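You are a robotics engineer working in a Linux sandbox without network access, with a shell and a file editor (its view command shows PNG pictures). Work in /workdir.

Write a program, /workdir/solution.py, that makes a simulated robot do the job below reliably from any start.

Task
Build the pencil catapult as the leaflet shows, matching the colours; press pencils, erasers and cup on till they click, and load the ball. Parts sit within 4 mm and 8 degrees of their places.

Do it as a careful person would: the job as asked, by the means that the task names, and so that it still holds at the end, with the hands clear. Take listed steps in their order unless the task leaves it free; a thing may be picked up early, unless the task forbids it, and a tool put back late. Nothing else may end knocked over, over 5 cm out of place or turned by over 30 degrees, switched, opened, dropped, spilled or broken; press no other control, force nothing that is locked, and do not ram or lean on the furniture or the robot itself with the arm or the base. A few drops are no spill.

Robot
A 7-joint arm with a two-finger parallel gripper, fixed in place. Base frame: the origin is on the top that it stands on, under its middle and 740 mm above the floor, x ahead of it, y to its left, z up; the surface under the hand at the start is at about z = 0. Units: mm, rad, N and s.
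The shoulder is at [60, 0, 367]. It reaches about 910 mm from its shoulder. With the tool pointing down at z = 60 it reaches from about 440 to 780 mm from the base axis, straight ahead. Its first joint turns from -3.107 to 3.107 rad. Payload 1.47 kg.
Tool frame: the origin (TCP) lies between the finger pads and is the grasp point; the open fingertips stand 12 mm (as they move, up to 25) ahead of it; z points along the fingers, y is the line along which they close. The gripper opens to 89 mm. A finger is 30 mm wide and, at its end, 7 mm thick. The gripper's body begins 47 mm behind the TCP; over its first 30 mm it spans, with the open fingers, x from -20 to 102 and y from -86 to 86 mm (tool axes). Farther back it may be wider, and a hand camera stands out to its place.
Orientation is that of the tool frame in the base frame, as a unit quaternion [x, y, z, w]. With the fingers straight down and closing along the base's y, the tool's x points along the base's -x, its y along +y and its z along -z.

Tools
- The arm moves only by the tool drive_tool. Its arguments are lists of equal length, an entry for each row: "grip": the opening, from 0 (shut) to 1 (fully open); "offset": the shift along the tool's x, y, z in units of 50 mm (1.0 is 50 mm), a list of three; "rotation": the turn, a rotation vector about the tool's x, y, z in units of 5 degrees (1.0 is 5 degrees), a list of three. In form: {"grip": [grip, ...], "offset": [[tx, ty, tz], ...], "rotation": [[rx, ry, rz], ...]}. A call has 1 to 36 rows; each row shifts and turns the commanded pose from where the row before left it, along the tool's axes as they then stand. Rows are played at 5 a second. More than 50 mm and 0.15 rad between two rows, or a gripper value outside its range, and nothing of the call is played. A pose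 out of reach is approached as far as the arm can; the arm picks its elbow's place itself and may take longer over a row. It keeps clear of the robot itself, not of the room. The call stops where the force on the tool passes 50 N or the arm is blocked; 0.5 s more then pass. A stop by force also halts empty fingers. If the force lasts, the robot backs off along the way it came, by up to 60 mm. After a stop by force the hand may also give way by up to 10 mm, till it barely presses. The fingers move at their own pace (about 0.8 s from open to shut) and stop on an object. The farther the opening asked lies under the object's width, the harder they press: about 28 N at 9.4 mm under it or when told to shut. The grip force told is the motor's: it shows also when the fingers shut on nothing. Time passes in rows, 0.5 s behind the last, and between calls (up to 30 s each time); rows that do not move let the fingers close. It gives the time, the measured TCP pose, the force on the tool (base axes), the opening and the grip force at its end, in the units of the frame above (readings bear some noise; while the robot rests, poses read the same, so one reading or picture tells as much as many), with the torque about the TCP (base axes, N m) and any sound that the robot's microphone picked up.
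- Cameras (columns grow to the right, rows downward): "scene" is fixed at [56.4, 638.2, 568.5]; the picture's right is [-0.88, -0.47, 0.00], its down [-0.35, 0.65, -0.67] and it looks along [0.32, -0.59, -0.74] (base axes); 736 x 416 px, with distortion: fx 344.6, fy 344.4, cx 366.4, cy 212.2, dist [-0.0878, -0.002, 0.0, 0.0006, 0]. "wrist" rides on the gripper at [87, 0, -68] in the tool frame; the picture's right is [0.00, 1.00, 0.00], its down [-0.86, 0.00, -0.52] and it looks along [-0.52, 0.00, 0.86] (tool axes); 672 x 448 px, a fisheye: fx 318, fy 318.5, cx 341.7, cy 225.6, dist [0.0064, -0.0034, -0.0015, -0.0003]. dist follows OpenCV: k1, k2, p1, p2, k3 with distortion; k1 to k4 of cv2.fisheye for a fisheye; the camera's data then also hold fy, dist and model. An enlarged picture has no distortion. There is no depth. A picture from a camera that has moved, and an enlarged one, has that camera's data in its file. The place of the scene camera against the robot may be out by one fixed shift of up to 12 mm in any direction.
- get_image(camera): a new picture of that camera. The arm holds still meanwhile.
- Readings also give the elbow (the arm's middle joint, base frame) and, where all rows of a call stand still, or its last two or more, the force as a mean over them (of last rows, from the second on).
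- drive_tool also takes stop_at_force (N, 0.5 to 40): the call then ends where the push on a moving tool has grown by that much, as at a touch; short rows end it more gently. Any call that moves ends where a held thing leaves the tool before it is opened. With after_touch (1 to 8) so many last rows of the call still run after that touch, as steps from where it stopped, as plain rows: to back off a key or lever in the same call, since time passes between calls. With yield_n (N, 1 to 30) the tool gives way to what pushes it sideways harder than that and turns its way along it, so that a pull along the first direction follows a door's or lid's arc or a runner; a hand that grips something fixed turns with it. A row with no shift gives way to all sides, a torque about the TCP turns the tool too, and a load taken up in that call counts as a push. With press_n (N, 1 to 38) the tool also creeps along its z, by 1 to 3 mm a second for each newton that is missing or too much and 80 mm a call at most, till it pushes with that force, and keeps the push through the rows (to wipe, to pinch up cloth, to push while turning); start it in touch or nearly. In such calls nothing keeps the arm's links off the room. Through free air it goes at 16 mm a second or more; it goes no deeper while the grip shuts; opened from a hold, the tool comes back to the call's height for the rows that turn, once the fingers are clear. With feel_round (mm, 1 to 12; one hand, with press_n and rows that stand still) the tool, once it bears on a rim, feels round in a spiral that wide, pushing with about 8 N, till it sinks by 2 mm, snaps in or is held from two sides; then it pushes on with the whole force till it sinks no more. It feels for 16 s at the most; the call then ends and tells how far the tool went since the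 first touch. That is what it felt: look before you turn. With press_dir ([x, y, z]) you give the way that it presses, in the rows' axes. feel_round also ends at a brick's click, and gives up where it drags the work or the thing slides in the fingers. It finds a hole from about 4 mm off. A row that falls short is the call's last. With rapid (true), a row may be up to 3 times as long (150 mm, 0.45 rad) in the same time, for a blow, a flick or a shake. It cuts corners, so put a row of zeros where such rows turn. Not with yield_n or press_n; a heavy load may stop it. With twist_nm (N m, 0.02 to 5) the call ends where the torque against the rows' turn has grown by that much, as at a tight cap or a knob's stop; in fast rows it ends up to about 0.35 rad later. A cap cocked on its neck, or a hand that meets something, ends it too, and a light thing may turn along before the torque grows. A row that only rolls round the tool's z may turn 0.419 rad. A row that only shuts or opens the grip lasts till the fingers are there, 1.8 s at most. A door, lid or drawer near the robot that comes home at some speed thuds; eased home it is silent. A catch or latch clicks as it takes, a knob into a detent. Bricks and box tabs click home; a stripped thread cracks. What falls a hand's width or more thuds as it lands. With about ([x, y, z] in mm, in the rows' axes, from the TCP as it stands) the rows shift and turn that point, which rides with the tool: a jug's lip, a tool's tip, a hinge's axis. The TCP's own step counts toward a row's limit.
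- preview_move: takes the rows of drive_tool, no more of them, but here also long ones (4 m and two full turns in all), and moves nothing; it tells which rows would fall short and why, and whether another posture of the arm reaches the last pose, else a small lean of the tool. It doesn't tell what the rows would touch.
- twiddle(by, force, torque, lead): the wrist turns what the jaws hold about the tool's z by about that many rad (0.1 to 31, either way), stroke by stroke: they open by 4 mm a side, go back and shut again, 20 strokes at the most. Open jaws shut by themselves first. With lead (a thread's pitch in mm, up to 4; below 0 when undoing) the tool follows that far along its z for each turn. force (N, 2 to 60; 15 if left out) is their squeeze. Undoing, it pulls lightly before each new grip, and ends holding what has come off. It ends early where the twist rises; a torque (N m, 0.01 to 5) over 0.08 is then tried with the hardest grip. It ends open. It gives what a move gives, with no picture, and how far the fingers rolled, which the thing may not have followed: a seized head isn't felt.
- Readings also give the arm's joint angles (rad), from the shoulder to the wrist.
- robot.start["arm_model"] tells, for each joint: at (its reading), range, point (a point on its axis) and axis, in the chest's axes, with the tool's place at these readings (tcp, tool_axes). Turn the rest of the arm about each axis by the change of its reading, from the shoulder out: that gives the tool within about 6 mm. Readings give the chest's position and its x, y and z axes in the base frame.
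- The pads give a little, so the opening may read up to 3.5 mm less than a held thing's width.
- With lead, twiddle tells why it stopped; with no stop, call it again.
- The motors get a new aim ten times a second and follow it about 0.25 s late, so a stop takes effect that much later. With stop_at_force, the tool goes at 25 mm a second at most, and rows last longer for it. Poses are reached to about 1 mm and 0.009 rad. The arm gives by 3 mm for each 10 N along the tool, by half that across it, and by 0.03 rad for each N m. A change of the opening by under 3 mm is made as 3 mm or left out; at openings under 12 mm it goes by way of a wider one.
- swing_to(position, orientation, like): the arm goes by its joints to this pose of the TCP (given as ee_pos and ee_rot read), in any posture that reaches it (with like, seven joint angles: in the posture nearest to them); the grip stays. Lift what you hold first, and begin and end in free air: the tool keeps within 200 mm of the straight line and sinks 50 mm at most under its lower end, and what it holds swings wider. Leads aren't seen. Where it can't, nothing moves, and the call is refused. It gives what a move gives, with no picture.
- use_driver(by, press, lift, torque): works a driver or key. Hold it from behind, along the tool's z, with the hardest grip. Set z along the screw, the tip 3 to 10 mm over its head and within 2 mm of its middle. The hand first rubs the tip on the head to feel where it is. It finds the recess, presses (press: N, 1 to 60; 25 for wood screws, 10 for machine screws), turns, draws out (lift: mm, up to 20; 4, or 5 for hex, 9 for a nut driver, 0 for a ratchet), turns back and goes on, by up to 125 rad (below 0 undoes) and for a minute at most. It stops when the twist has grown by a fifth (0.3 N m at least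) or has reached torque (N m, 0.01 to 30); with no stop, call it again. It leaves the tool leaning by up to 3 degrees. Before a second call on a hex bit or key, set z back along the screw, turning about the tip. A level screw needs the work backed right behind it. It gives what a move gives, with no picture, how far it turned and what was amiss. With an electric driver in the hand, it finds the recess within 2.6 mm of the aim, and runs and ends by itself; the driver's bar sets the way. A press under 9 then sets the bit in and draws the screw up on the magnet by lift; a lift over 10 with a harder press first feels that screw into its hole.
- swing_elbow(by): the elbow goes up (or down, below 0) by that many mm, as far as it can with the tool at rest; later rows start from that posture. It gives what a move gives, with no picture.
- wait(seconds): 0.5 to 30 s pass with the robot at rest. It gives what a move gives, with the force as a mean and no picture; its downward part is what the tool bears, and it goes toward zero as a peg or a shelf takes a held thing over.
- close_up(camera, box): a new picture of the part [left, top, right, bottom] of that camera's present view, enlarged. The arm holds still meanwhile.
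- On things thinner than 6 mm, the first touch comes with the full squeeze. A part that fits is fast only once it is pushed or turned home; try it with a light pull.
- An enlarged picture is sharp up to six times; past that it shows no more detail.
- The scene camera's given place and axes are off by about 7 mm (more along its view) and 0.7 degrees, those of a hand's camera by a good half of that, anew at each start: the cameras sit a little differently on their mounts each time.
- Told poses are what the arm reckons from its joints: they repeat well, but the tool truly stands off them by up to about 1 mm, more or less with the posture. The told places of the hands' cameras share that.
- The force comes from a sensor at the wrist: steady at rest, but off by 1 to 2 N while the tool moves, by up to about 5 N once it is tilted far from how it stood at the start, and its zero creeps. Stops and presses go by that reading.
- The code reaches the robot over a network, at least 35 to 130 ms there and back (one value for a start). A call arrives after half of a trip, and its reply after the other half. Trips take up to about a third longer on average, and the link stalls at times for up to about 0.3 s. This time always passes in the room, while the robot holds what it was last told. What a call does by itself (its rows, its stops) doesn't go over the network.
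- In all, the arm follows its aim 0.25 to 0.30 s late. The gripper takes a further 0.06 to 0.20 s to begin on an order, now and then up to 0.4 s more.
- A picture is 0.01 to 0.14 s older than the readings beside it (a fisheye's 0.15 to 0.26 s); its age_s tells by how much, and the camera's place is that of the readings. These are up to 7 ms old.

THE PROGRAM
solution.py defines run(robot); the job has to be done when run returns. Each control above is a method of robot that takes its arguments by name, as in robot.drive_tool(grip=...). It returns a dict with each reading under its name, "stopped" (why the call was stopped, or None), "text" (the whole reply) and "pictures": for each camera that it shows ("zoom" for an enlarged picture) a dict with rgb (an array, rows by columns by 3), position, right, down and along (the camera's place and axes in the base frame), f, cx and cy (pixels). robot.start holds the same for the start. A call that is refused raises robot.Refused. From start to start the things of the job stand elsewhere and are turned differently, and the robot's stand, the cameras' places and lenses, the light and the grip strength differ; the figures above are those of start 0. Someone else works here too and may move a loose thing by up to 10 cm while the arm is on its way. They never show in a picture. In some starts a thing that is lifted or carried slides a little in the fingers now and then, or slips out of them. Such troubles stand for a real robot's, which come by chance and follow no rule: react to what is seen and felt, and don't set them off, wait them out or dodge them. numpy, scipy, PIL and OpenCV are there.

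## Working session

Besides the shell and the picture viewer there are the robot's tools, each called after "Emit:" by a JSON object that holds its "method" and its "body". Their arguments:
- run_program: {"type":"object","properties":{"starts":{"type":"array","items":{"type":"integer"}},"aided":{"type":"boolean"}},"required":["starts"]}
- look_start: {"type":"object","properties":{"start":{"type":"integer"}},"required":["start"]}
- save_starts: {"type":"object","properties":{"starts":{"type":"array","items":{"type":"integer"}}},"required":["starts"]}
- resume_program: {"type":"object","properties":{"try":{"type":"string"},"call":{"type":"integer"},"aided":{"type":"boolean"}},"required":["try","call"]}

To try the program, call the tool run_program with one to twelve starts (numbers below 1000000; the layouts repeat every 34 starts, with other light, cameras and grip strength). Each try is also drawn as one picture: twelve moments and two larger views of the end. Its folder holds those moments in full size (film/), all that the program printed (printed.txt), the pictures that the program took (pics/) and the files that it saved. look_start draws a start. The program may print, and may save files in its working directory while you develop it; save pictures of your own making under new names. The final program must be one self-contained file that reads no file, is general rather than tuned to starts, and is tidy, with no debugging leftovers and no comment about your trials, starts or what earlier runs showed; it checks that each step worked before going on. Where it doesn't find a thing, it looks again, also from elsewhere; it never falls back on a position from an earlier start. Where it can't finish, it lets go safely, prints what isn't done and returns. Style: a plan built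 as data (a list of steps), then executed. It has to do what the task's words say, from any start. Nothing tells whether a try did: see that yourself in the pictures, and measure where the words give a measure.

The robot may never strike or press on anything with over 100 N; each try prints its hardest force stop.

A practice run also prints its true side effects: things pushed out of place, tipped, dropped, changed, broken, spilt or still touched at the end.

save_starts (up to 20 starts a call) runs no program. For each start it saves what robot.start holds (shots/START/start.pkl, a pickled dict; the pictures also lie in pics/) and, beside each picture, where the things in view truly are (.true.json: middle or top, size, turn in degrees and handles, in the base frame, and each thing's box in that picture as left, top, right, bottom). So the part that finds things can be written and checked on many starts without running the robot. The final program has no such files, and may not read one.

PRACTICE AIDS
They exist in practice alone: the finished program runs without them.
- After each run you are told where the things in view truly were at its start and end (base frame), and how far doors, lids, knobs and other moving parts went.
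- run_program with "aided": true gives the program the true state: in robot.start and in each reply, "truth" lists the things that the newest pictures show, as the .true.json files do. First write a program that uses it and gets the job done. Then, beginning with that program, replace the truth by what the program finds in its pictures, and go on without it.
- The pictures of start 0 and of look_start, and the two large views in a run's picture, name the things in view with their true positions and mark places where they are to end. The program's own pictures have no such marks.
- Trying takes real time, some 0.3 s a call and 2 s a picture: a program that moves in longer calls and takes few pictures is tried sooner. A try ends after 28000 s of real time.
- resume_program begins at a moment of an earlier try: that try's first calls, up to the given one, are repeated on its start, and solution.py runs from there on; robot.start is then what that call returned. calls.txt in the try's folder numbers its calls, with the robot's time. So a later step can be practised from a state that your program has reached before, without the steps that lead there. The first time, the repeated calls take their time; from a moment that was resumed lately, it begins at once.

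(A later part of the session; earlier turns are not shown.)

```bash
cd /workdir; wc -l src/*; cat src/60_build.py
```

```text
   175 src/10_geometry.py
    36 src/20_kit.py
   174 src/25_shapes.py
   135 src/30_hand.py
   185 src/35_view.py
   204 src/37_fit.py
   106 src/38_search.py
   294 src/40_arm.py
   225 src/50_plan.py
   161 src/55_scene.py
   472 src/60_build.py
  2167 total
# ---------------------------------------------------------------------------------------- the plan

@dataclass(frozen=True, eq=False)
class Step:
    """One part of one of the leaflet's steps.

    goal: where the part ends. mouth: the height at which it meets the work. join: how it goes on.
    mate: a shape and its pose in the work, to take aim by. on_arm: whether it swivels with the throwing arm.
    """
    number: int
    shape: Shape
    where: str
    goal: np.ndarray
    mouth: float
    join: str
    mate: tuple = None
    on_arm: bool = False

    @property
    def goals(self):
        """Where the hand may let go of the part, as (pose, cost)."""
        return [(shifted(self.goal, drop * UP), drop / 5) for drop in ((4, 7, 11) if self.join == 'lay' else (0,))]

    def __str__(self):
        return f'step {self.number}, {self.shape.name} {self.where}'


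ALONG = turn(UP, 90)
PENCIL_FOOT, TUBE_FOOT, BLOCK_FOOT, AXLE, KEEPER_FOOT, ERASER_FOOT = 14.2, 28.7, 64.3, 77.3, 81.8, 92.3
ARM_SEAT = frame((0, -25, AXLE), ALONG)
CUP_SEAT = frame(apply(ARM_SEAT, ARM_PEG))
PAIRS = {'on blue and green': 36, 'on yellow and red': -36}
PLAN = (
    [Step(2, PENCIL[colour], 'in its socket', frame((x, y, PENCIL_FOOT)), BASE_TOP, 'press',
          (RING[colour], frame((x, y, BASE_TOP)))) for colour, (x, y) in SOCKETS.items()]
    + [Step(3, TUBE, f'on the {colour} pencil', frame((x, y, TUBE_FOOT)), PENCIL_TIP, 'slide')
       for colour, (x, y) in SOCKETS.items()]
    + [Step(4, BLOCK, pair, frame((x, -25, BLOCK_FOOT), ALONG), PENCIL_TIP, 'slide') for pair, x in PAIRS.items()]
    + [Step(5, THROWER, 'in the notches', ARM_SEAT, KEEPER_FOOT, 'slide')]
    + [Step(6, KEEPER, pair, frame((x, -25, KEEPER_FOOT), ALONG), PENCIL_TIP, 'slide') for pair, x in PAIRS.items()]
    + [Step(7, ERASER[colour], 'on its pencil', frame((x, y, ERASER_FOOT)), PENCIL_TIP, 'press')
       for colour, (x, y) in SOCKETS.items()]
    + [Step(8, CUP, "on the arm's peg", CUP_SEAT, CUP_SEAT[2, 3] + 7, 'press', (THROWER, ARM_SEAT), True),
       Step(9, BALL, 'in the cup', shifted(CUP_SEAT, 20.8 * UP), CUP_SEAT[2, 3] + 20, 'lay', (CUP, CUP_SEAT), True)])


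# ------------------------------------------------------------------------------------ doing the work

def least_change(shape, old, new):
    """The motion that takes a shape from one pose to another, leaving out any turn that does not show."""
    if not shape.round:
        return new @ inverse(old)
    axes = np.eye(3) if shape is BALL else swing_onto(old[:3, 2], new[:3, 2])
    return frame(apply(new, shape.middle) - axes @ apply(old, shape.middle), axes)


class Builder:
    """Carries out the steps."""
    ATTEMPTS = 8

    def __init__(self, arm, scene):
        self.arm, self.scene = arm, scene
        self.thing = self.held = self.width = self.stop = self.free_force = None
        self.parts, self.clicks_before = {}, 0

    # -- getting a part into the hand

    def choose(self, step):
        """The next Transfer toward a step's goal."""
        scene = self.scene
        loose = [thing for thing in scene.things if thing.shape is step.shape and not thing.fitted]
        for thing in scene.missing():
            if thing.last_place is not None or thing in loose and all(other.pose is None for other in loose):
                scene.find(thing)
        loose = sorted((thing for thing in loose if thing.pose is not None), key=lambda thing: norm(thing.place - step.goal[:3, 3]))
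        if not loose:
            raise Trouble(f'the {step.shape.name} is nowhere in sight')
        for thing in loose:
            transfer = plan_transfer(scene.space(thing), thing, step.goals)
            if transfer:
                transfer.last = True
                return transfer
        for thing in loose:
            transfer = plan_regrip(scene.space(thing), thing, step.goals, scene.free_spots(thing))
            if transfer:
                return transfer
        self.arm.shunned.clear()
        for thing in loose:
            scene.inspect(thing)
        raise Trouble(f'no hold serves for the {step.shape.name}')

    def go_over(self, stop):
        self.stop = stop
        self.scene.space().travel(stop.above, stop.joints)

    def approach(self, pose, **options):
        """A straight move at the present Stop, which is shunned from now on if the arm cannot make it."""
        stopped = self.arm.line(pose, **options)
        if stopped == Arm.FELL_SHORT:
            self.arm.shunned.append((self.stop.joints, 0.2))
        return stopped

    def measure_on_the_way(self, thing, stop):
        """Goes to over a Stop and measures the thing there in two close views, the second from that pose if it shows."""
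        arm, scene, self.stop = self.arm, self.scene, stop
        space, around, corners = scene.space(), scene.space(thing), apply(thing.pose, thing.shape.corners)
        if not around.sees(stop.above, corners):
            scene.inspect(thing)
            self.go_over(stop)
            arm.set_grip(stop.opening)
            return
        for side, up in ((60, 35), (-60, 35), (40, 15), (-40, 15), (0, 0)):
            aside = shifted(stop.above, side * unit(stop.above[:3, 1] * [1, 1, 0]) + up * UP)
            joints = space.follow(aside, stop.joints)
            if joints is not None and (not side or space.hand_gap(aside, stop.opening) > 8 and space.serves(joints, 8)
                                       and around.sees(aside, corners) and space.is_free(joints, stop.joints)):
                break
        space.travel(aside, joints)
        arm.set_grip(stop.opening)
        first = arm.close_up(corners)
        if self.approach(stop.above, rest=1):
            raise Trouble('the hand did not get there')
        scene.check(arm.picture(), thing)
        scene.measure(thing, [first, arm.close_up(corners)])

    def pick_up(self, transfer):
        """Measures a thing and takes it; False if what was seen calls for a new plan."""
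        arm, scene, thing, pick, width = self.arm, self.scene, transfer.thing, transfer.pick, transfer.width
        before, lost, shape = thing.pose, len(scene.missing()), thing.shape
        self.measure_on_the_way(thing, pick)
        change = least_change(shape, before, thing.pose)
        tool, space = change @ pick.tool, scene.space(thing)
        if (len(scene.missing()) > lost or norm(tool[:3, 3] - pick.tool[:3, 3]) > 5 or norm(rotvec(change[:3, :3])) > 0.12
                or min(space.hand_gap(tool, opening) for opening in (pick.opening, shape.squeezed_width(width))) < 0.2):
            return False
        rise = pick.above[:3, 3] - pick.tool[:3, 3]
        above, in_work = shifted(tool, rise), over_work(apply(thing.pose, shape.corners))
        if self.approach(above) or self.approach(tool, stop_at_force=6):
            arm.line(above)
            raise Trouble(f'the fingers met something beside the {shape.name}')
        off, self.free_force = inverse(arm.pose) @ tool, arm.force
        arm.set_grip(width - 14)
        if not arm.holding or arm.opening > width + 2.5:
            arm.set_grip(pick.opening)
            arm.line(above)
            raise Trouble(f'the {shape.name} was not gripped')
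        self.thing, self.width = thing, width
        self.held = frame(off[:3, 3] * [1, 0, 1]) @ inverse(pick.tool) @ pick.part
        arm.load = apply(self.held, shape.skin)
        thing.lose()
        if in_work and (arm.line(shifted(tool, 5 * unit(rise)), stop_at_force=8) or self.push[2] < -1.8):
            arm.line(tool, stop_at_force=5)
            self.let_go(pick)
            raise Trouble(f'the {shape.name} is stuck in the work')
        if arm.line(shifted(tool, 22 * unit(rise)), stop_at_force=20) or arm.line(above):
            raise Trouble(f'the {shape.name} did not come up')
        self.feel_hold()
        return True

    def fetch(self, step):
        """Gets a part into the hand in a hold that serves for the step; gives the Stop at its goal."""
        for _ in range(8):
            transfer = self.choose(step)
            if self.pick_up(transfer):
                if transfer.last:
                    return transfer.place
                self.set_down(transfer.place)
        raise Trouble(f'the {step.shape.name} cannot be brought into a good hold')

    # -- carrying it

    def feel_hold(self):
        arm, thing = self.arm, self.thing
        thing.last_place = apply(arm.pose @ self.held, thing.shape.middle)
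        if not arm.holding:
            self.thing = arm.load = None
            raise Trouble(f'the {thing.shape.name} slipped out of the fingers')

    def measure_hold(self):
        """Measures how the thing sits in the fingers."""
        arm, shape = self.arm, self.thing.shape
        self.feel_hold()
        if shape.soft:
            shape = shape.squeezed(self.held[1, :3], min(1, (arm.opening + 0.5) / self.width))
        pose, screens = arm.pose @ self.held, self.scene.screens()
        view = arm.close_up(apply(pose, shape.corners))
        pivot = arm.pose @ frame((0, 0, 14))
        fit = fit_shape(shape, pose, [view], screens, (2, 1.2, 0.8), (0.6, 0.3, 0.6, 0.5, 1.5, 0.5), pivot)
        loose = fit_shape(shape, pose, [view], screens, (8, 5, 3, 1.5, 0.8), (4, 0.3, 4, 0.5, 10, 0.5), pivot)
        if loose.support > fit.support + 0.12:
            fit = loose
        for tilt in (-20, 20, -45, 45) if fit.support < 0.6 else ():
            start = pivot @ frame(axes=turn(EY, tilt)) @ inverse(pivot) @ pose
            turned_over = fit_shape(shape, start, [view], screens, (8, 5, 3, 1.5, 0.8), (6, 0.3, 6, 0.5, 12, 0.5), pivot)
            if turned_over.support > max(fit.support + 0.12, 0.6) and turned_over.count > 12:
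                fit = turned_over
        self.held = inverse(arm.pose) @ fit.pose

    def carry_to(self, stop):
        """Carries the held thing to over a Stop; gives the tool's pose that puts it there."""
        arm, shape = self.arm, self.thing.shape
        self.go_over(stop)
        arm.pause()
        self.measure_hold()
        return least_change(shape, arm.pose @ self.held, stop.part) @ arm.pose

    def sight(self, shape, pose):
        """How far a shape in the work is seen to lie from its pose, sideways."""
        arm, scene = self.arm, self.scene
        mate = [thing for thing in scene.things if thing.shape is shape]
        start = mate[0].pose if mate and shape.round else pose
        held = [solid.moved(arm.pose @ self.held) for solid in self.thing.shape.solids]
        spot = apply(arm.pose @ self.held, self.thing.shape.middle) * [1, 1, 0] + pose[2, 3] * UP
        view = arm.close_up(spot + circle(24, 0, 8))
        fit = fit_shape(shape, start, [view], Obstacles(scene.solids(*mate) + held), (4.5, 3, 1.5, 0.8),
                        (2, 2, 0.05, 0.05, 0.05, 0.3), frame(spot))
        seen = fit.pose if fit.support > 0.5 and fit.count > 12 else start
        return (apply(seen @ inverse(pose), spot) - spot) * [1, 1, 0] if not shape.round else (seen - pose)[:3, 3] * [1, 1, 0]

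    # -- putting it on

    @property
    def push(self):
        """The force of the work on the hand."""
        return self.arm.force - self.free_force

    def hover(self, tool, height):
        """Comes down to a height over a pose; gives the pose to aim at, trimmed by the error that the arm shows."""
        arm = self.arm
        if self.approach(shifted(tool, (height + 10) * UP)) or self.approach(shifted(tool, height * UP), rest=2, stop_at_force=6):
            raise Trouble('the hand met something on its way in')
        self.free_force = arm.force
        return shifted(tool, np.clip(tool[:3, 3] - arm.pose[:3, 3], -2, 2) * [0.6, 0.6, 0])

    def bear_down(self, limit, floor, done):
        """Pushes down in short steps, giving way sideways, till done(), a force, or the tool's lowest height."""
        arm = self.arm
        for _ in range(16):
            sideways = np.clip(0.3 * self.push, -1.5, 1.5) * [1, 1, 0]
            arm.line(shifted(arm.commanded, sideways - (3.5 if self.push[2] < 8 < limit / 2 else 2.2) * UP), rest=2)
            if done():
                return True
            if self.push[2] > limit or arm.pose[2, 3] < floor:
                break
        return False

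    def ease_off(self):
        self.arm.line(self.arm.pose)
        if self.free_force is not None and 2 < self.push[2] < 12:
            self.arm.line(shifted(self.arm.commanded, 0.35 * self.push[2] * UP))

    def slide(self, tool, height, short=2.2):
        """Lowers the held part to its seat, or that much short of it, and works it free where it catches."""
        arm, clicks = self.arm, self.arm.clicks
        if self.scene.space().hand_gap(tool, self.width) < -0.5:
            raise Trouble(f'the {self.thing.shape.name} has slid too far in the fingers')
        aim, seat = self.hover(tool, height), tool[2, 3] + short
        for _ in range(5):
            arm.line(shifted(aim, -1.5 * UP), stop_at_force=4)
            caught = arm.pose[2, 3]
            if caught < seat or arm.clicks > clicks:
                return
            if not self.bear_down(9, seat, lambda: arm.pose[2, 3] < caught - 2 and self.push[2] < 3):
                self.ease_off()
                if arm.pose[2, 3] < seat or arm.clicks > clicks:
                    return
                arm.feel_round(4, 9)
            aim = shifted(aim, (arm.commanded[:3, 3] - aim[:3, 3]) * [1, 1, 0])
        raise Trouble(f'the {self.thing.shape.name} jammed')

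    def press(self, tool, height):
        arm, clicks = self.arm, self.arm.clicks
        self.slide(tool, height, min(6, height / 2 - 0.7))
        if arm.clicks == clicks:
            self.bear_down(32, tool[2, 3] - 6, lambda: arm.clicks > clicks)
        self.ease_off()

    def lay(self, tool, _):
        """Comes down as far toward a pose as leaves the fingers room to open."""
        space = self.scene.space()
        self.hover(tool, next((height for height in range(12) if all(
            space.hand_gap(shifted(tool, height * UP), opening) > 2.5 for opening in (self.width, self.stop.opening))), 12))

    def let_go(self, stop):
        arm, thing = self.arm, self.thing
        self.feel_hold()
        thing.pose = arm.pose @ self.held
        arm.set_grip(stop.opening)
        self.thing = arm.load = None
        arm.line(shifted(arm.pose, stop.above[:3, 3] - stop.tool[:3, 3]), step=20, rest=1)

    def set_down(self, stop):
        aim = self.hover(self.carry_to(stop), 9)
        if self.arm.line(shifted(aim, -3 * UP), step=2, stop_at_force=3):
            self.ease_off()
        self.let_go(stop)

    def tamp(self, thing):
        """Presses a part home with the fingertips."""
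        arm, shape = self.arm, thing.shape
        top = shape.corners[:, 2].max() + fingertip(shape.crown)
        hold = frame((0, 0 if shape.crown else 2.5, top), pointing_down(0))
        stop = plan_stop(self.scene.space(thing), shape, hold, shape.crown, [(frame(thing.pose[:3, 3]), 0)], 0)
        if stop is None:
            raise Trouble(f'the fingertips cannot get at the {shape.name}')
        self.go_over(stop)
        arm.set_grip(shape.crown)
        arm.line(shifted(self.hover(stop.tool, 8), -12 * UP), stop_at_force=4)
        self.bear_down(38, stop.tool[2, 3] - 14, lambda: self.clicked)
        arm.line(stop.above, step=20, rest=1)

    # -- checking and trying again

    @property
    def clicked(self):
        return self.arm.clicks > self.clicks_before

    def height_over_seat(self, step, thing):
        """Looks for a part at its place, from up to three sides; gives how far it is short of home, or None."""
        arm, shape, sights, found = self.arm, step.shape, [], None
        corners, screens = apply(step.goal, shape.corners), self.scene.screens(thing)
        for _ in range(3):
            if sights:
                self.scene.look_closely(corners, sights)
            view = arm.close_up(corners)
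            sights.append(step.goal[:3, 3] - view.eye)
            for lift in (0, 8) if step.join == 'press' else (0,):
                fit = fit_shape(shape, shifted(step.goal, lift * UP), [view], screens, (4, 2, 1.2, 0.8), (1.2, 1.2, 3, 1, 1, 1))
                off = apply(fit.pose, shape.middle) - apply(step.goal, shape.middle)
                if fit.support > 0.5 and fit.count > 14 and norm(off[:2]) < (9 if step.on_arm else 3.5) and -3 < off[2] < 16:
                    thing.pose, found = fit.pose, off[2]
                    if found < 3:
                        return found
        return found

    def install(self, step):
        """Fetches a part unless one is in the hand, joins it to the work, and lets go."""
        stop = self.fetch(step) if self.thing is None else self.stop_with_hold(step.goals)
        self.parts[step] = self.thing
        tool = self.carry_to(stop)
        if step.mate:
            tool = shifted(tool, self.sight(*step.mate))
        self.clicks_before = self.arm.clicks
        getattr(self, step.join)(tool, step.mouth + 3 - apply(stop.part, step.shape.corners)[:, 2].min())
        self.let_go(stop)

    def secure(self, step):
        """Checks that a step's part is in its place, and presses it home if it has not clicked."""
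        thing = self.parts[step]
        height = self.height_over_seat(step, thing)
        if height is not None and step.join == 'press' and not (self.clicked and height < 3):
            self.tamp(thing)
            height = self.height_over_seat(step, thing)
        if height is None and step.join == 'press' and self.clicked:
            thing.lose()
            self.scene.find(thing)
            if thing.pose is None or norm(thing.place - apply(step.goal, step.shape.middle)) < 12:
                thing.pose, height = step.goal, 0
        if height is None or height > 3:
            thing.lose()
            del self.parts[step]
            raise Trouble(f'the {step.shape.name} is not in its place')
        thing.fitted = True

    def line_up(self):
        """Nudges the cup back over the post, from both sides, if the throwing arm has swivelled."""
        arm, (step, cup) = self.arm, next(item for item in self.parts.items() if item[0].shape is CUP)
        riders = [thing for on, thing in self.parts.items() if on.on_arm]
        for _ in range(3):
            if self.height_over_seat(step, cup) is None or abs(cup.pose[0, 3]) < 2.5:
                return
            width = CUP.grips[0].width
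            stop = plan_stop(self.scene.space(*riders), replace(CUP, spins=2), frame(30 * UP, pointing_down(90)), width,
                             step.goals, 26)
            if stop is None:
                return
            self.go_over(stop)
            arm.set_grip(stop.opening)
            if not self.approach(stop.tool, stop_at_force=5):
                arm.set_grip(width + 1)
                arm.set_grip(stop.opening)
            arm.line(stop.above, step=20, rest=1)

    def was_left_there(self, step):
        """Whether a step's part left the fingers over its place."""
        thing = self.parts.get(step)
        return thing not in (None, self.thing) and thing.place is not None and norm((thing.place - step.goal[:3, 3])[:2]) < 40

    def stop_with_hold(self, goals):
        stop = plan_stop(self.scene.space(), self.thing.shape, inverse(self.held), self.width, goals)
        if stop is None:
            self.arm.shunned.clear()
            raise Trouble(f'the {self.thing.shape.name} cannot be put there in this hold')
        return stop

    def put_aside(self):
        shape = self.thing.shape
        self.set_down(self.stop_with_hold([(pose, 0) for spot in self.scene.free_spots(self.thing)
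                                           for group in rest_poses(shape, spot) for pose in group]))

    def rise(self):
        """Lifts the hand, and what it holds, straight up out of the work; False if it is held back."""
        arm = self.arm
        low = apply(arm.pose, slab((-15, 15), (-20, 20), [25]) if arm.load is None else arm.load)
        lack = (PENCIL_TIP + 22 if over_work(low) else 58) - low[:, 2].min()
        return lack < 5 or not arm.line(shifted(arm.pose, lack * UP), stop_at_force=9)

    def release(self):
        """Opens the fingers where they are, and rises."""
        self.ease_off()
        if self.thing is not None:
            self.thing.last_place = apply(self.arm.pose @ self.held, self.thing.shape.middle)
            self.arm.set_grip(self.width + 8)
        self.thing = self.arm.load = None
        self.rise()

    def recover(self, keep_hold):
        """Gets the hand clear after a failed attempt."""
        with contextlib.suppress(Trouble):
            if self.thing is not None:
                self.feel_hold()
        if not self.rise():
            self.release()
        with contextlib.suppress(Trouble):
            if self.thing is not None and not keep_hold:
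                self.measure_hold()
                self.put_aside()

    def carry_out(self, step):
        self.clicks_before = self.arm.clicks
        self.arm.shunned.clear()
        for attempt in range(1, self.ATTEMPTS + 1):
            try:
                if not self.was_left_there(step):
                    self.install(step)
                self.secure(step)
                if step.on_arm:
                    self.line_up()
                return
            except Trouble:
                self.recover(keep_hold=attempt % 2)
                if attempt == self.ATTEMPTS:
                    raise

    def withdraw(self):
        """Puts down what the hand may still hold, and moves it clear."""
        arm = self.arm
        self.recover(keep_hold=False)
        if self.thing is not None:
            arm.line(shifted(arm.pose, -250 * UP), stop_at_force=3)
            self.release()
        for height in (100, 50):
            clear = shifted(arm.pose, height * UP)
            if self.scene.space().follow(clear, arm.joints) is not None:
                arm.line(clear, stop_at_force=10)
                break


def run(robot):
    arm = Arm(robot)
    builder, left = Builder(arm, Scene(arm)), list(PLAN)
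    try:
        find_kit(arm)
        builder.scene.set_up()
        while left:
            builder.carry_out(left[0])
            left.pop(0)
    except (Trouble, robot.Refused) as trouble:
        print(f'Stopped: {trouble}.')
    with contextlib.suppress(Trouble, robot.Refused):
        builder.withdraw()
    print('Not done: ' + '; '.join(map(str, left)) if left else 'The catapult is built and loaded.')
```

```bash
cd /workdir; cat src/37_fit.py; cat src/20_kit.py
```

```text
# ------------------------------------------------------------------ fitting shapes to the pictures

# The ranges of log(red / green), log(blue / green) and log(brightness / that of the base's top).
COLOURS = {'red': ((0.5, 9), (-0.45, 0.3), (-2.6, 9)), 'green': ((-9, -0.5), (-1.3, -0.18), (-2.6, 9)),
           'blue': ((-9, -0.1), (0.36, 9), (-2.6, 9)), 'yellow': ((-0.12, 0.24), (-9, -0.66), (-2.2, 9)),
           'orange': ((0.33, 0.9), (-9, -0.5), (-2.2, 9)), 'cork': ((0.09, 0.22), (-0.55, -0.3), (-1.5, 0.2)),
           'wood': ((-0.05, 0.14), (-0.4, -0.12), (-1.4, 0.5)), 'white': ((-0.15, -0.04), (-0.08, 0.08), (-0.7, 0.8)),
           'black': ((-0.16, 0), (-0.1, 0.1), (-9, -1.05)), 'bore': ((-0.3, 0.3), (-0.4, 0.2), (-9, -1.8)),
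           'hole': ((-0.35, 0.35), (-0.7, 0.2), (-9, -0.85))}
# How much wider those ranges are from close by for the glossy tubes, which mirror what is around them.
MIRRORED = np.array([(-0.5, 0.5), (-0.6, 0.7), (0, 0.5)])
GROUND = Obstacles(FLOORS + RESTS)
VIEW_PLAY = 0.35


def tones(rgb):
    """Two hues and the brightness, as logarithms, of white-balanced colours. In the dark, hues fade to grey."""
    logs = np.log(rgb + 4)
    level = logs.mean(-1, keepdims=True) - np.log(140)
    hues, slack = logs[..., ::2] - logs[..., 1:2], 0.4 * np.clip(-1.35 - level, 0, 0.7)
    return np.concatenate([hues - np.clip(hues - (-0.09, 0), -slack, slack), level], -1)


def likeness(tone, ranges):
    outside = np.maximum(np.maximum(ranges[..., 0] - tone, tone - ranges[..., 1]), 0)
    soft = np.array([0.05, 0.07, 0.35]) + 0.25 * np.clip(abs(ranges).min(-1), 0, 0.5) * [1, 1, 0]
    return np.exp(-0.5 * ((outside / soft) ** 2).sum(-1))


def outline(shape, pose, view, screens):
    """A shape's visible edges: points in its frame, outward normals in the picture, colour ranges, which are rims."""
    to_camera = inverse(view.pose) @ pose
    eye = inverse(to_camera)[:3, 3]

    def flat(points):
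        local = apply(to_camera, points)
        return local[:, :2] / np.maximum(local[:, 2:], 5)

    loops = [corners[cv2.convexHull(flat(corners).astype(np.float32), returnPoints=False)[:, 0]]
             for corners, _ in shape.hulls]
    curves = [(np.vstack([loop, loop[:1]]), colour) for loop, (_, colour) in zip(loops, shape.hulls)]
    curves += [(rim.path, rim.colour) for rim in shape.rims if unit(eye - rim.path.mean(0))[2] * rim.side > 0.25]
    points, ways, ranges, rims = [], [], [], []
    for k, (path, colour) in enumerate(curves):
        sides = np.diff(path, axis=0)
        run = np.r_[0, np.cumsum(norm(np.diff(flat(path), axis=0)))] * norm(eye - path.mean(0))
        count = int(np.clip(run[-1] / 2.2, 8, 90))
        index, share = np.divmod(np.interp((np.arange(count) + 0.5) / count * run[-1], run, range(len(run))), 1)
        found = path[index.astype(int)] + share[:, None] * sides[index.astype(int)]
        free = np.ones(count, bool)
        for other in (loops[:k] + loops[k + 1:] if k < len(loops) else ()):
            way, off = unit(flat(np.roll(other, -1, 0)) - flat(other)), flat(found)[:, None] - flat(other)
            free &= (way[:, 0] * off[..., 1] - way[:, 1] * off[..., 0]).min(1) < -0.7 / norm(eye)
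        points.append(found[free])
        ways.append(unit(sides[index.astype(int)][free]))
        ranges.append(np.tile(COLOURS[colour], (free.sum(), 1, 1)))
        rims.append(np.full(free.sum(), k >= len(loops)))
    points, ways, ranges, rims = map(np.concatenate, (points, ways, ranges, rims))
    if shape is TUBE and not view.fisheye:
        ranges, rims = ranges + MIRRORED, np.ones_like(rims)
    pixels = view.project_local(apply(to_camera, points))
    normals = unit(view.project_local(apply(to_camera, points + 0.1 * ways)) - pixels)[:, ::-1] * [1, -1]
    seen = view.contains(pixels) & (apply(to_camera, points)[:, 2] > 10)
    seen &= ~view.screened(apply(pose, points), screens)
    return points[seen], normals[seen], ranges[seen], rims[seen]


def edge_scores(view, pixels, normals, ranges, rims, span):
    """Offsets along the normals (pixels), and how much each looks like the part's edge (0 to 1)."""
    step = max(0.5, span / 16)
    reach, gap = int(max(span / step, 4)), int(np.ceil(1.4 / step))
    offsets = np.arange(-reach - gap, reach + gap + 1) * step
    tone = tones(sample(view.rgb, pixels[:, None] + offsets[:, None] * normals[:, None]) * view.arm.gains)
    like = likeness(tone, ranges[:, None])
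    level = np.exp(tone[..., 2:] / 2)
    look = np.concatenate([tone[..., :2] * level * 1.3, level * 1.4], -1)
    inner, outer = slice(0, -2 * gap), slice(2 * gap, None)
    contrast = norm(look[:, inner] - look[:, outer])
    scores = contrast ** 2 / (contrast ** 2 + 0.1 ** 2) * like[:, inner] * (1 - np.where(rims, 0.2, 0.6)[:, None] * like[:, outer])
    sharp = norm(np.gradient(look, axis=1))[:, gap:-gap] * 2 * gap
    peaks = cv2.dilate(sharp, np.ones((1, 2 * gap + 1)))
    return offsets[gap:-gap], scores * (sharp / (peaks + 1e-9)) ** 3


@dataclass
class Fit:
    """A pose, the share of its outline that lies on edges (in all, and in the worst view), and that outline's size."""
    pose: np.ndarray
    support: float = 0
    worst: float = 0
    count: int = 0

    @property
    def evidence(self):
        return (self.support - 0.5) * self.count

    def merit(self, shape):
        """The support, with a little favour for the right way up."""
        up = abs(self.pose[2, 2]) if shape.reversible else self.pose[2, 2]
        return self.support + 0.04 * (np.sign(up) if abs(up) > 0.97 else 0)


def fit_shape(shape, pose, views, screens, spans, freedom, pivot=None, resting=False):
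    """Draws a shape's outline onto the edges in the views, looking within spans (mm) one after another.

    freedom: how far it is likely to be off along (mm) and about (degrees) the pivot's axes.
    resting: whether it lies on the ground.
    Of two close views the first may shift a little, since the arm's errors vary with its posture.
    """
    pivot = frame(apply(pose, shape.middle)) if pivot is None else pivot
    start, state = pose, np.zeros(8)
    freedom = np.r_[freedom[:3], np.radians(freedom[3:]), VIEW_PLAY, VIEW_PLAY]

    def posed(state):
        return pivot @ nudge(state[:6]) @ inverse(pivot) @ start

    for span in spans:
        pose, nudged = posed(state), [posed(state + d) for d in np.eye(6, 8) * 1e-3]
        lines = []
        for view in views:
            points, normals, ranges, rims = outline(shape, pose, view, screens)
            if len(points):
                scale, pixels = view.mm_per_pixel(apply(pose, shape.middle)), view.project(apply(pose, points))
                moved = view.project(np.array([apply(p, points) for p in nudged]))
                shifts = view is not views[-1] and not view.fisheye
                offsets, scores = edge_scores(view, pixels + shifts * state[6:] / scale, normals, ranges, rims, span / scale)
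                slopes = np.c_[((moved - pixels) * normals).sum(2).T * 1e3 * scale, shifts * normals]
                lines.append((slopes, offsets * scale, scores, scale))
        if not lines:
            return Fit(pose)
        change = np.zeros(8)
        if resting:
            gaps = GROUND.distances(apply(pose, shape.skin)).min(0)
            low = shape.skin[gaps < gaps.min() + 4]
            gaps, *lifted = (GROUND.distances(apply(p, low)).min(0) for p in [pose] + nudged)
            lifts = (np.array(lifted + [gaps, gaps]) - gaps).T * 1e3
        for width in span * np.array([0.6, 0.5, 0.4, 0.3, 0.25, 0.2]):
            gram, pull = np.diag(freedom ** -2.), -state / freedom ** 2
            for slopes, offsets, scores, scale in lines:
                spread = max(width, 0.8 * scale)
                weights = scores ** 2 * np.exp(-0.5 * ((offsets - (slopes @ change)[:, None]) / spread) ** 2)
                best = weights.max(1)
                trust = best / (best + 0.1) / (0.3 + spread) ** 2
                gram += slopes.T * trust @ slopes
                pull += slopes.T * trust @ (weights @ offsets / (weights.sum(1) + 1e-12))
            if resting:
                now = gaps + lifts @ change
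                touching = now <= max(0, now.min())
                trust = touching * 30 / np.sqrt(touching.sum()) / (1 + max(0, now.min() / width) ** 4) / (0.3 + width) ** 2
                gram += lifts.T * trust @ lifts
                pull -= lifts.T * trust @ gaps
            change = np.linalg.solve(gram, pull)
        state += change
    hits = [np.minimum(2 * (scores * (abs(offsets - (slopes @ change)[:, None]) < 0.45 + 0.7 * scale)).max(1), 1)
            for slopes, offsets, scores, scale in lines]
    worst = min((part.mean() for part in hits if len(part) >= 12), default=0)
    return Fit(posed(state), np.concatenate(hits).mean(), worst, sum(map(len, hits)))


def grounded(shape, place, axes):
    """The pose in which a shape with these axes rests on the floor, with its middle over a place."""
    height = floor_height(place) - ((shape.corners - shape.middle) @ axes[2]).min()
    return frame((*place[:2], height) - axes @ shape.middle, axes)


def fit_loose(shape, pose, views, screens, good):
    """Fits a loose part near a pose, either way round, and in other attitudes too unless its support is good."""
    def best(poses):
        fits = [fit_shape(shape, start, views, screens, (7, 4, 2, 1.2, 0.8), (6, 6, 4, 15, 15, 15), resting=True)
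                for start in poses]
        return max(fits, key=lambda fit: fit.merit(shape))

    def both_ways(pose):
        return [pose, pose @ shape.about_middle(turn(EX, 180))][:2 - shape.reversible]

    fit = best(both_ways(pose))
    if fit.support >= good or shape is BALL:
        return fit
    place = apply(fit.pose, shape.middle)
    if shape.round:
        leans = [turn(UP, yaw) @ turn(EY, lean) for yaw in range(0, 360, 45) for lean in (50, 90, 130)[:3 - shape.reversible]]
        others = [grounded(shape, place, np.eye(3))] + [frame(place - axes @ shape.middle, axes) for axes in leans]
    else:
        level = turn(UP, np.degrees(np.arctan2(fit.pose[1, 0], fit.pose[0, 0])))
        others = [grounded(shape, place, level @ turn(EX, roll)) for roll in (0, 90, 180, 270)]
    return best(both_ways(best([fit.pose] + others).pose))


def fit_held(shape, pose, tool, view, screens, slid=False):
    """Fits a part in the fingers, near a pose or else wherever it may have slid or turned to."""
    pivot = tool @ frame((0, 0, 14))

    def loosely(start, spans=(8, 5, 3, 1.5, 0.8)):
        return fit_shape(shape, start, [view], screens, spans, (4, 0.3, 4, 0.5, 10, 0.5), pivot)

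    if slid:
        starts = [pivot @ frame((x, 0, z), turn(EY, tilt)) @ inverse(pivot) @ pose for x in (-12, 0, 12)
                  for z in (-5, 7, 19, 31) for tilt in ((0,) if shape is BALL else (0, -20, 20, -45, 45))]
        fits = sorted((loosely(start, (7, 4, 2)) for start in starts), key=lambda fit: -fit.evidence)
        return max((loosely(fit.pose, (3, 1.5, 0.8)) for fit in fits[:6]), key=lambda fit: fit.evidence)
    tight, loose = fit_shape(shape, pose, [view], screens, (2, 1.2, 0.8), (0.6, 0.3, 0.6, 0.5, 1.5, 0.5), pivot), loosely(pose)
    return loose if loose.support > tight.support + 0.12 else tight


# ------------------------------------------------------------------ the kit and its surroundings

TRAY_TOP, BASE_TOP, PENCIL_TIP = 11, 28, 118
SOCKETS = {'blue': (36, -53), 'green': (36, 3), 'yellow': (-36, -53), 'red': (-36, 3)}
RING_RADIUS = 13.85
HOLDERS = {'blue': (95, 240), 'green': (95, -240), 'yellow': (95, -180), 'red': (95, 180)}
PEGS = [(x, s * y) for x, y in ((85, 300), (30, 300), (-130, 180), (-130, 240)) for s in (1, -1)]
FLOORS = [box((-900, 360), (-600, 630), (-40, 0)),
          box((-169, 129.5), (-349, 349), (0, TRAY_TOP)),
          box((-60, 60), (-110, 110), (TRAY_TOP, BASE_TOP), 'wood')]
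RESTS = ([box((-65, -35), (s * y - 5, s * y + 5), (TRAY_TOP, 19)) for y in (191, 219) for s in (1, -1)]
         + [box((-132, -102), (y - 5, y + 5), (TRAY_TOP, 23.3)) for y in (-64.5, 64.5)]
         + [box((-71, 71), y, (TRAY_TOP, 21)) for y in ((-121, -78), (-12, 12), (78, 121))])
NEST = [box((-14, 14), (9.5, 14), (0, 4)).moved(frame((-65, -299, TRAY_TOP), turn(UP, yaw))) for yaw in range(0, 360, 90)]
FIXTURES = (RESTS + NEST + [box((-16, 16), (74, 95), (BASE_TOP, 72))]
            + [box((x - 13, x + 13), (y - 13, y + 13), (TRAY_TOP, 30.5)) for x, y in HOLDERS.values()]
            + [rod(x, y, 5, (TRAY_TOP, 23)) for x, y in PEGS])
LEAFLET = box((0, 3), (-212, 212), (0, 300), 'any').moved(frame((154, 0, 0), turn(EY, 28)))
BIN = box((-74, 207), (-580, -384), (0, 90), rounding=15)
ROOM = [LEAFLET, BIN, box((175, 340), (-200, 200), (0, 20)),
        box((360, 500), (-900, 900), (0, 1500)), box((-900, 500), (630, 800), (0, 1500))]
STAND = [box((-200, 141), (-132, 217), (74, 100), 'any'), rod(20, 0, 125, (0, 74), 'any'),
         rod(60, 0, 64, (100, 125), 'any'), rod(60, 0, 50, (125, 250), 'any'),
         rod(60, 0, 70, (250, 430), 'any'), rod(-95, 168, 50, (100, 1200), 'any')]


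def over_work(points):
    """Whether any of the points is over the base's sockets or its post."""
    return bool(((abs(points[:, 0]) < 55) & (abs(points[:, 1] - 15) < 90)).any())


def floor_height(points):
    return np.max([(s.pose[2, 3] + s.half[2]) * (abs(points[..., :2] - s.pose[:2, 3]) <= s.half[:2]).all(-1)
                   for s in FLOORS], 0)
```

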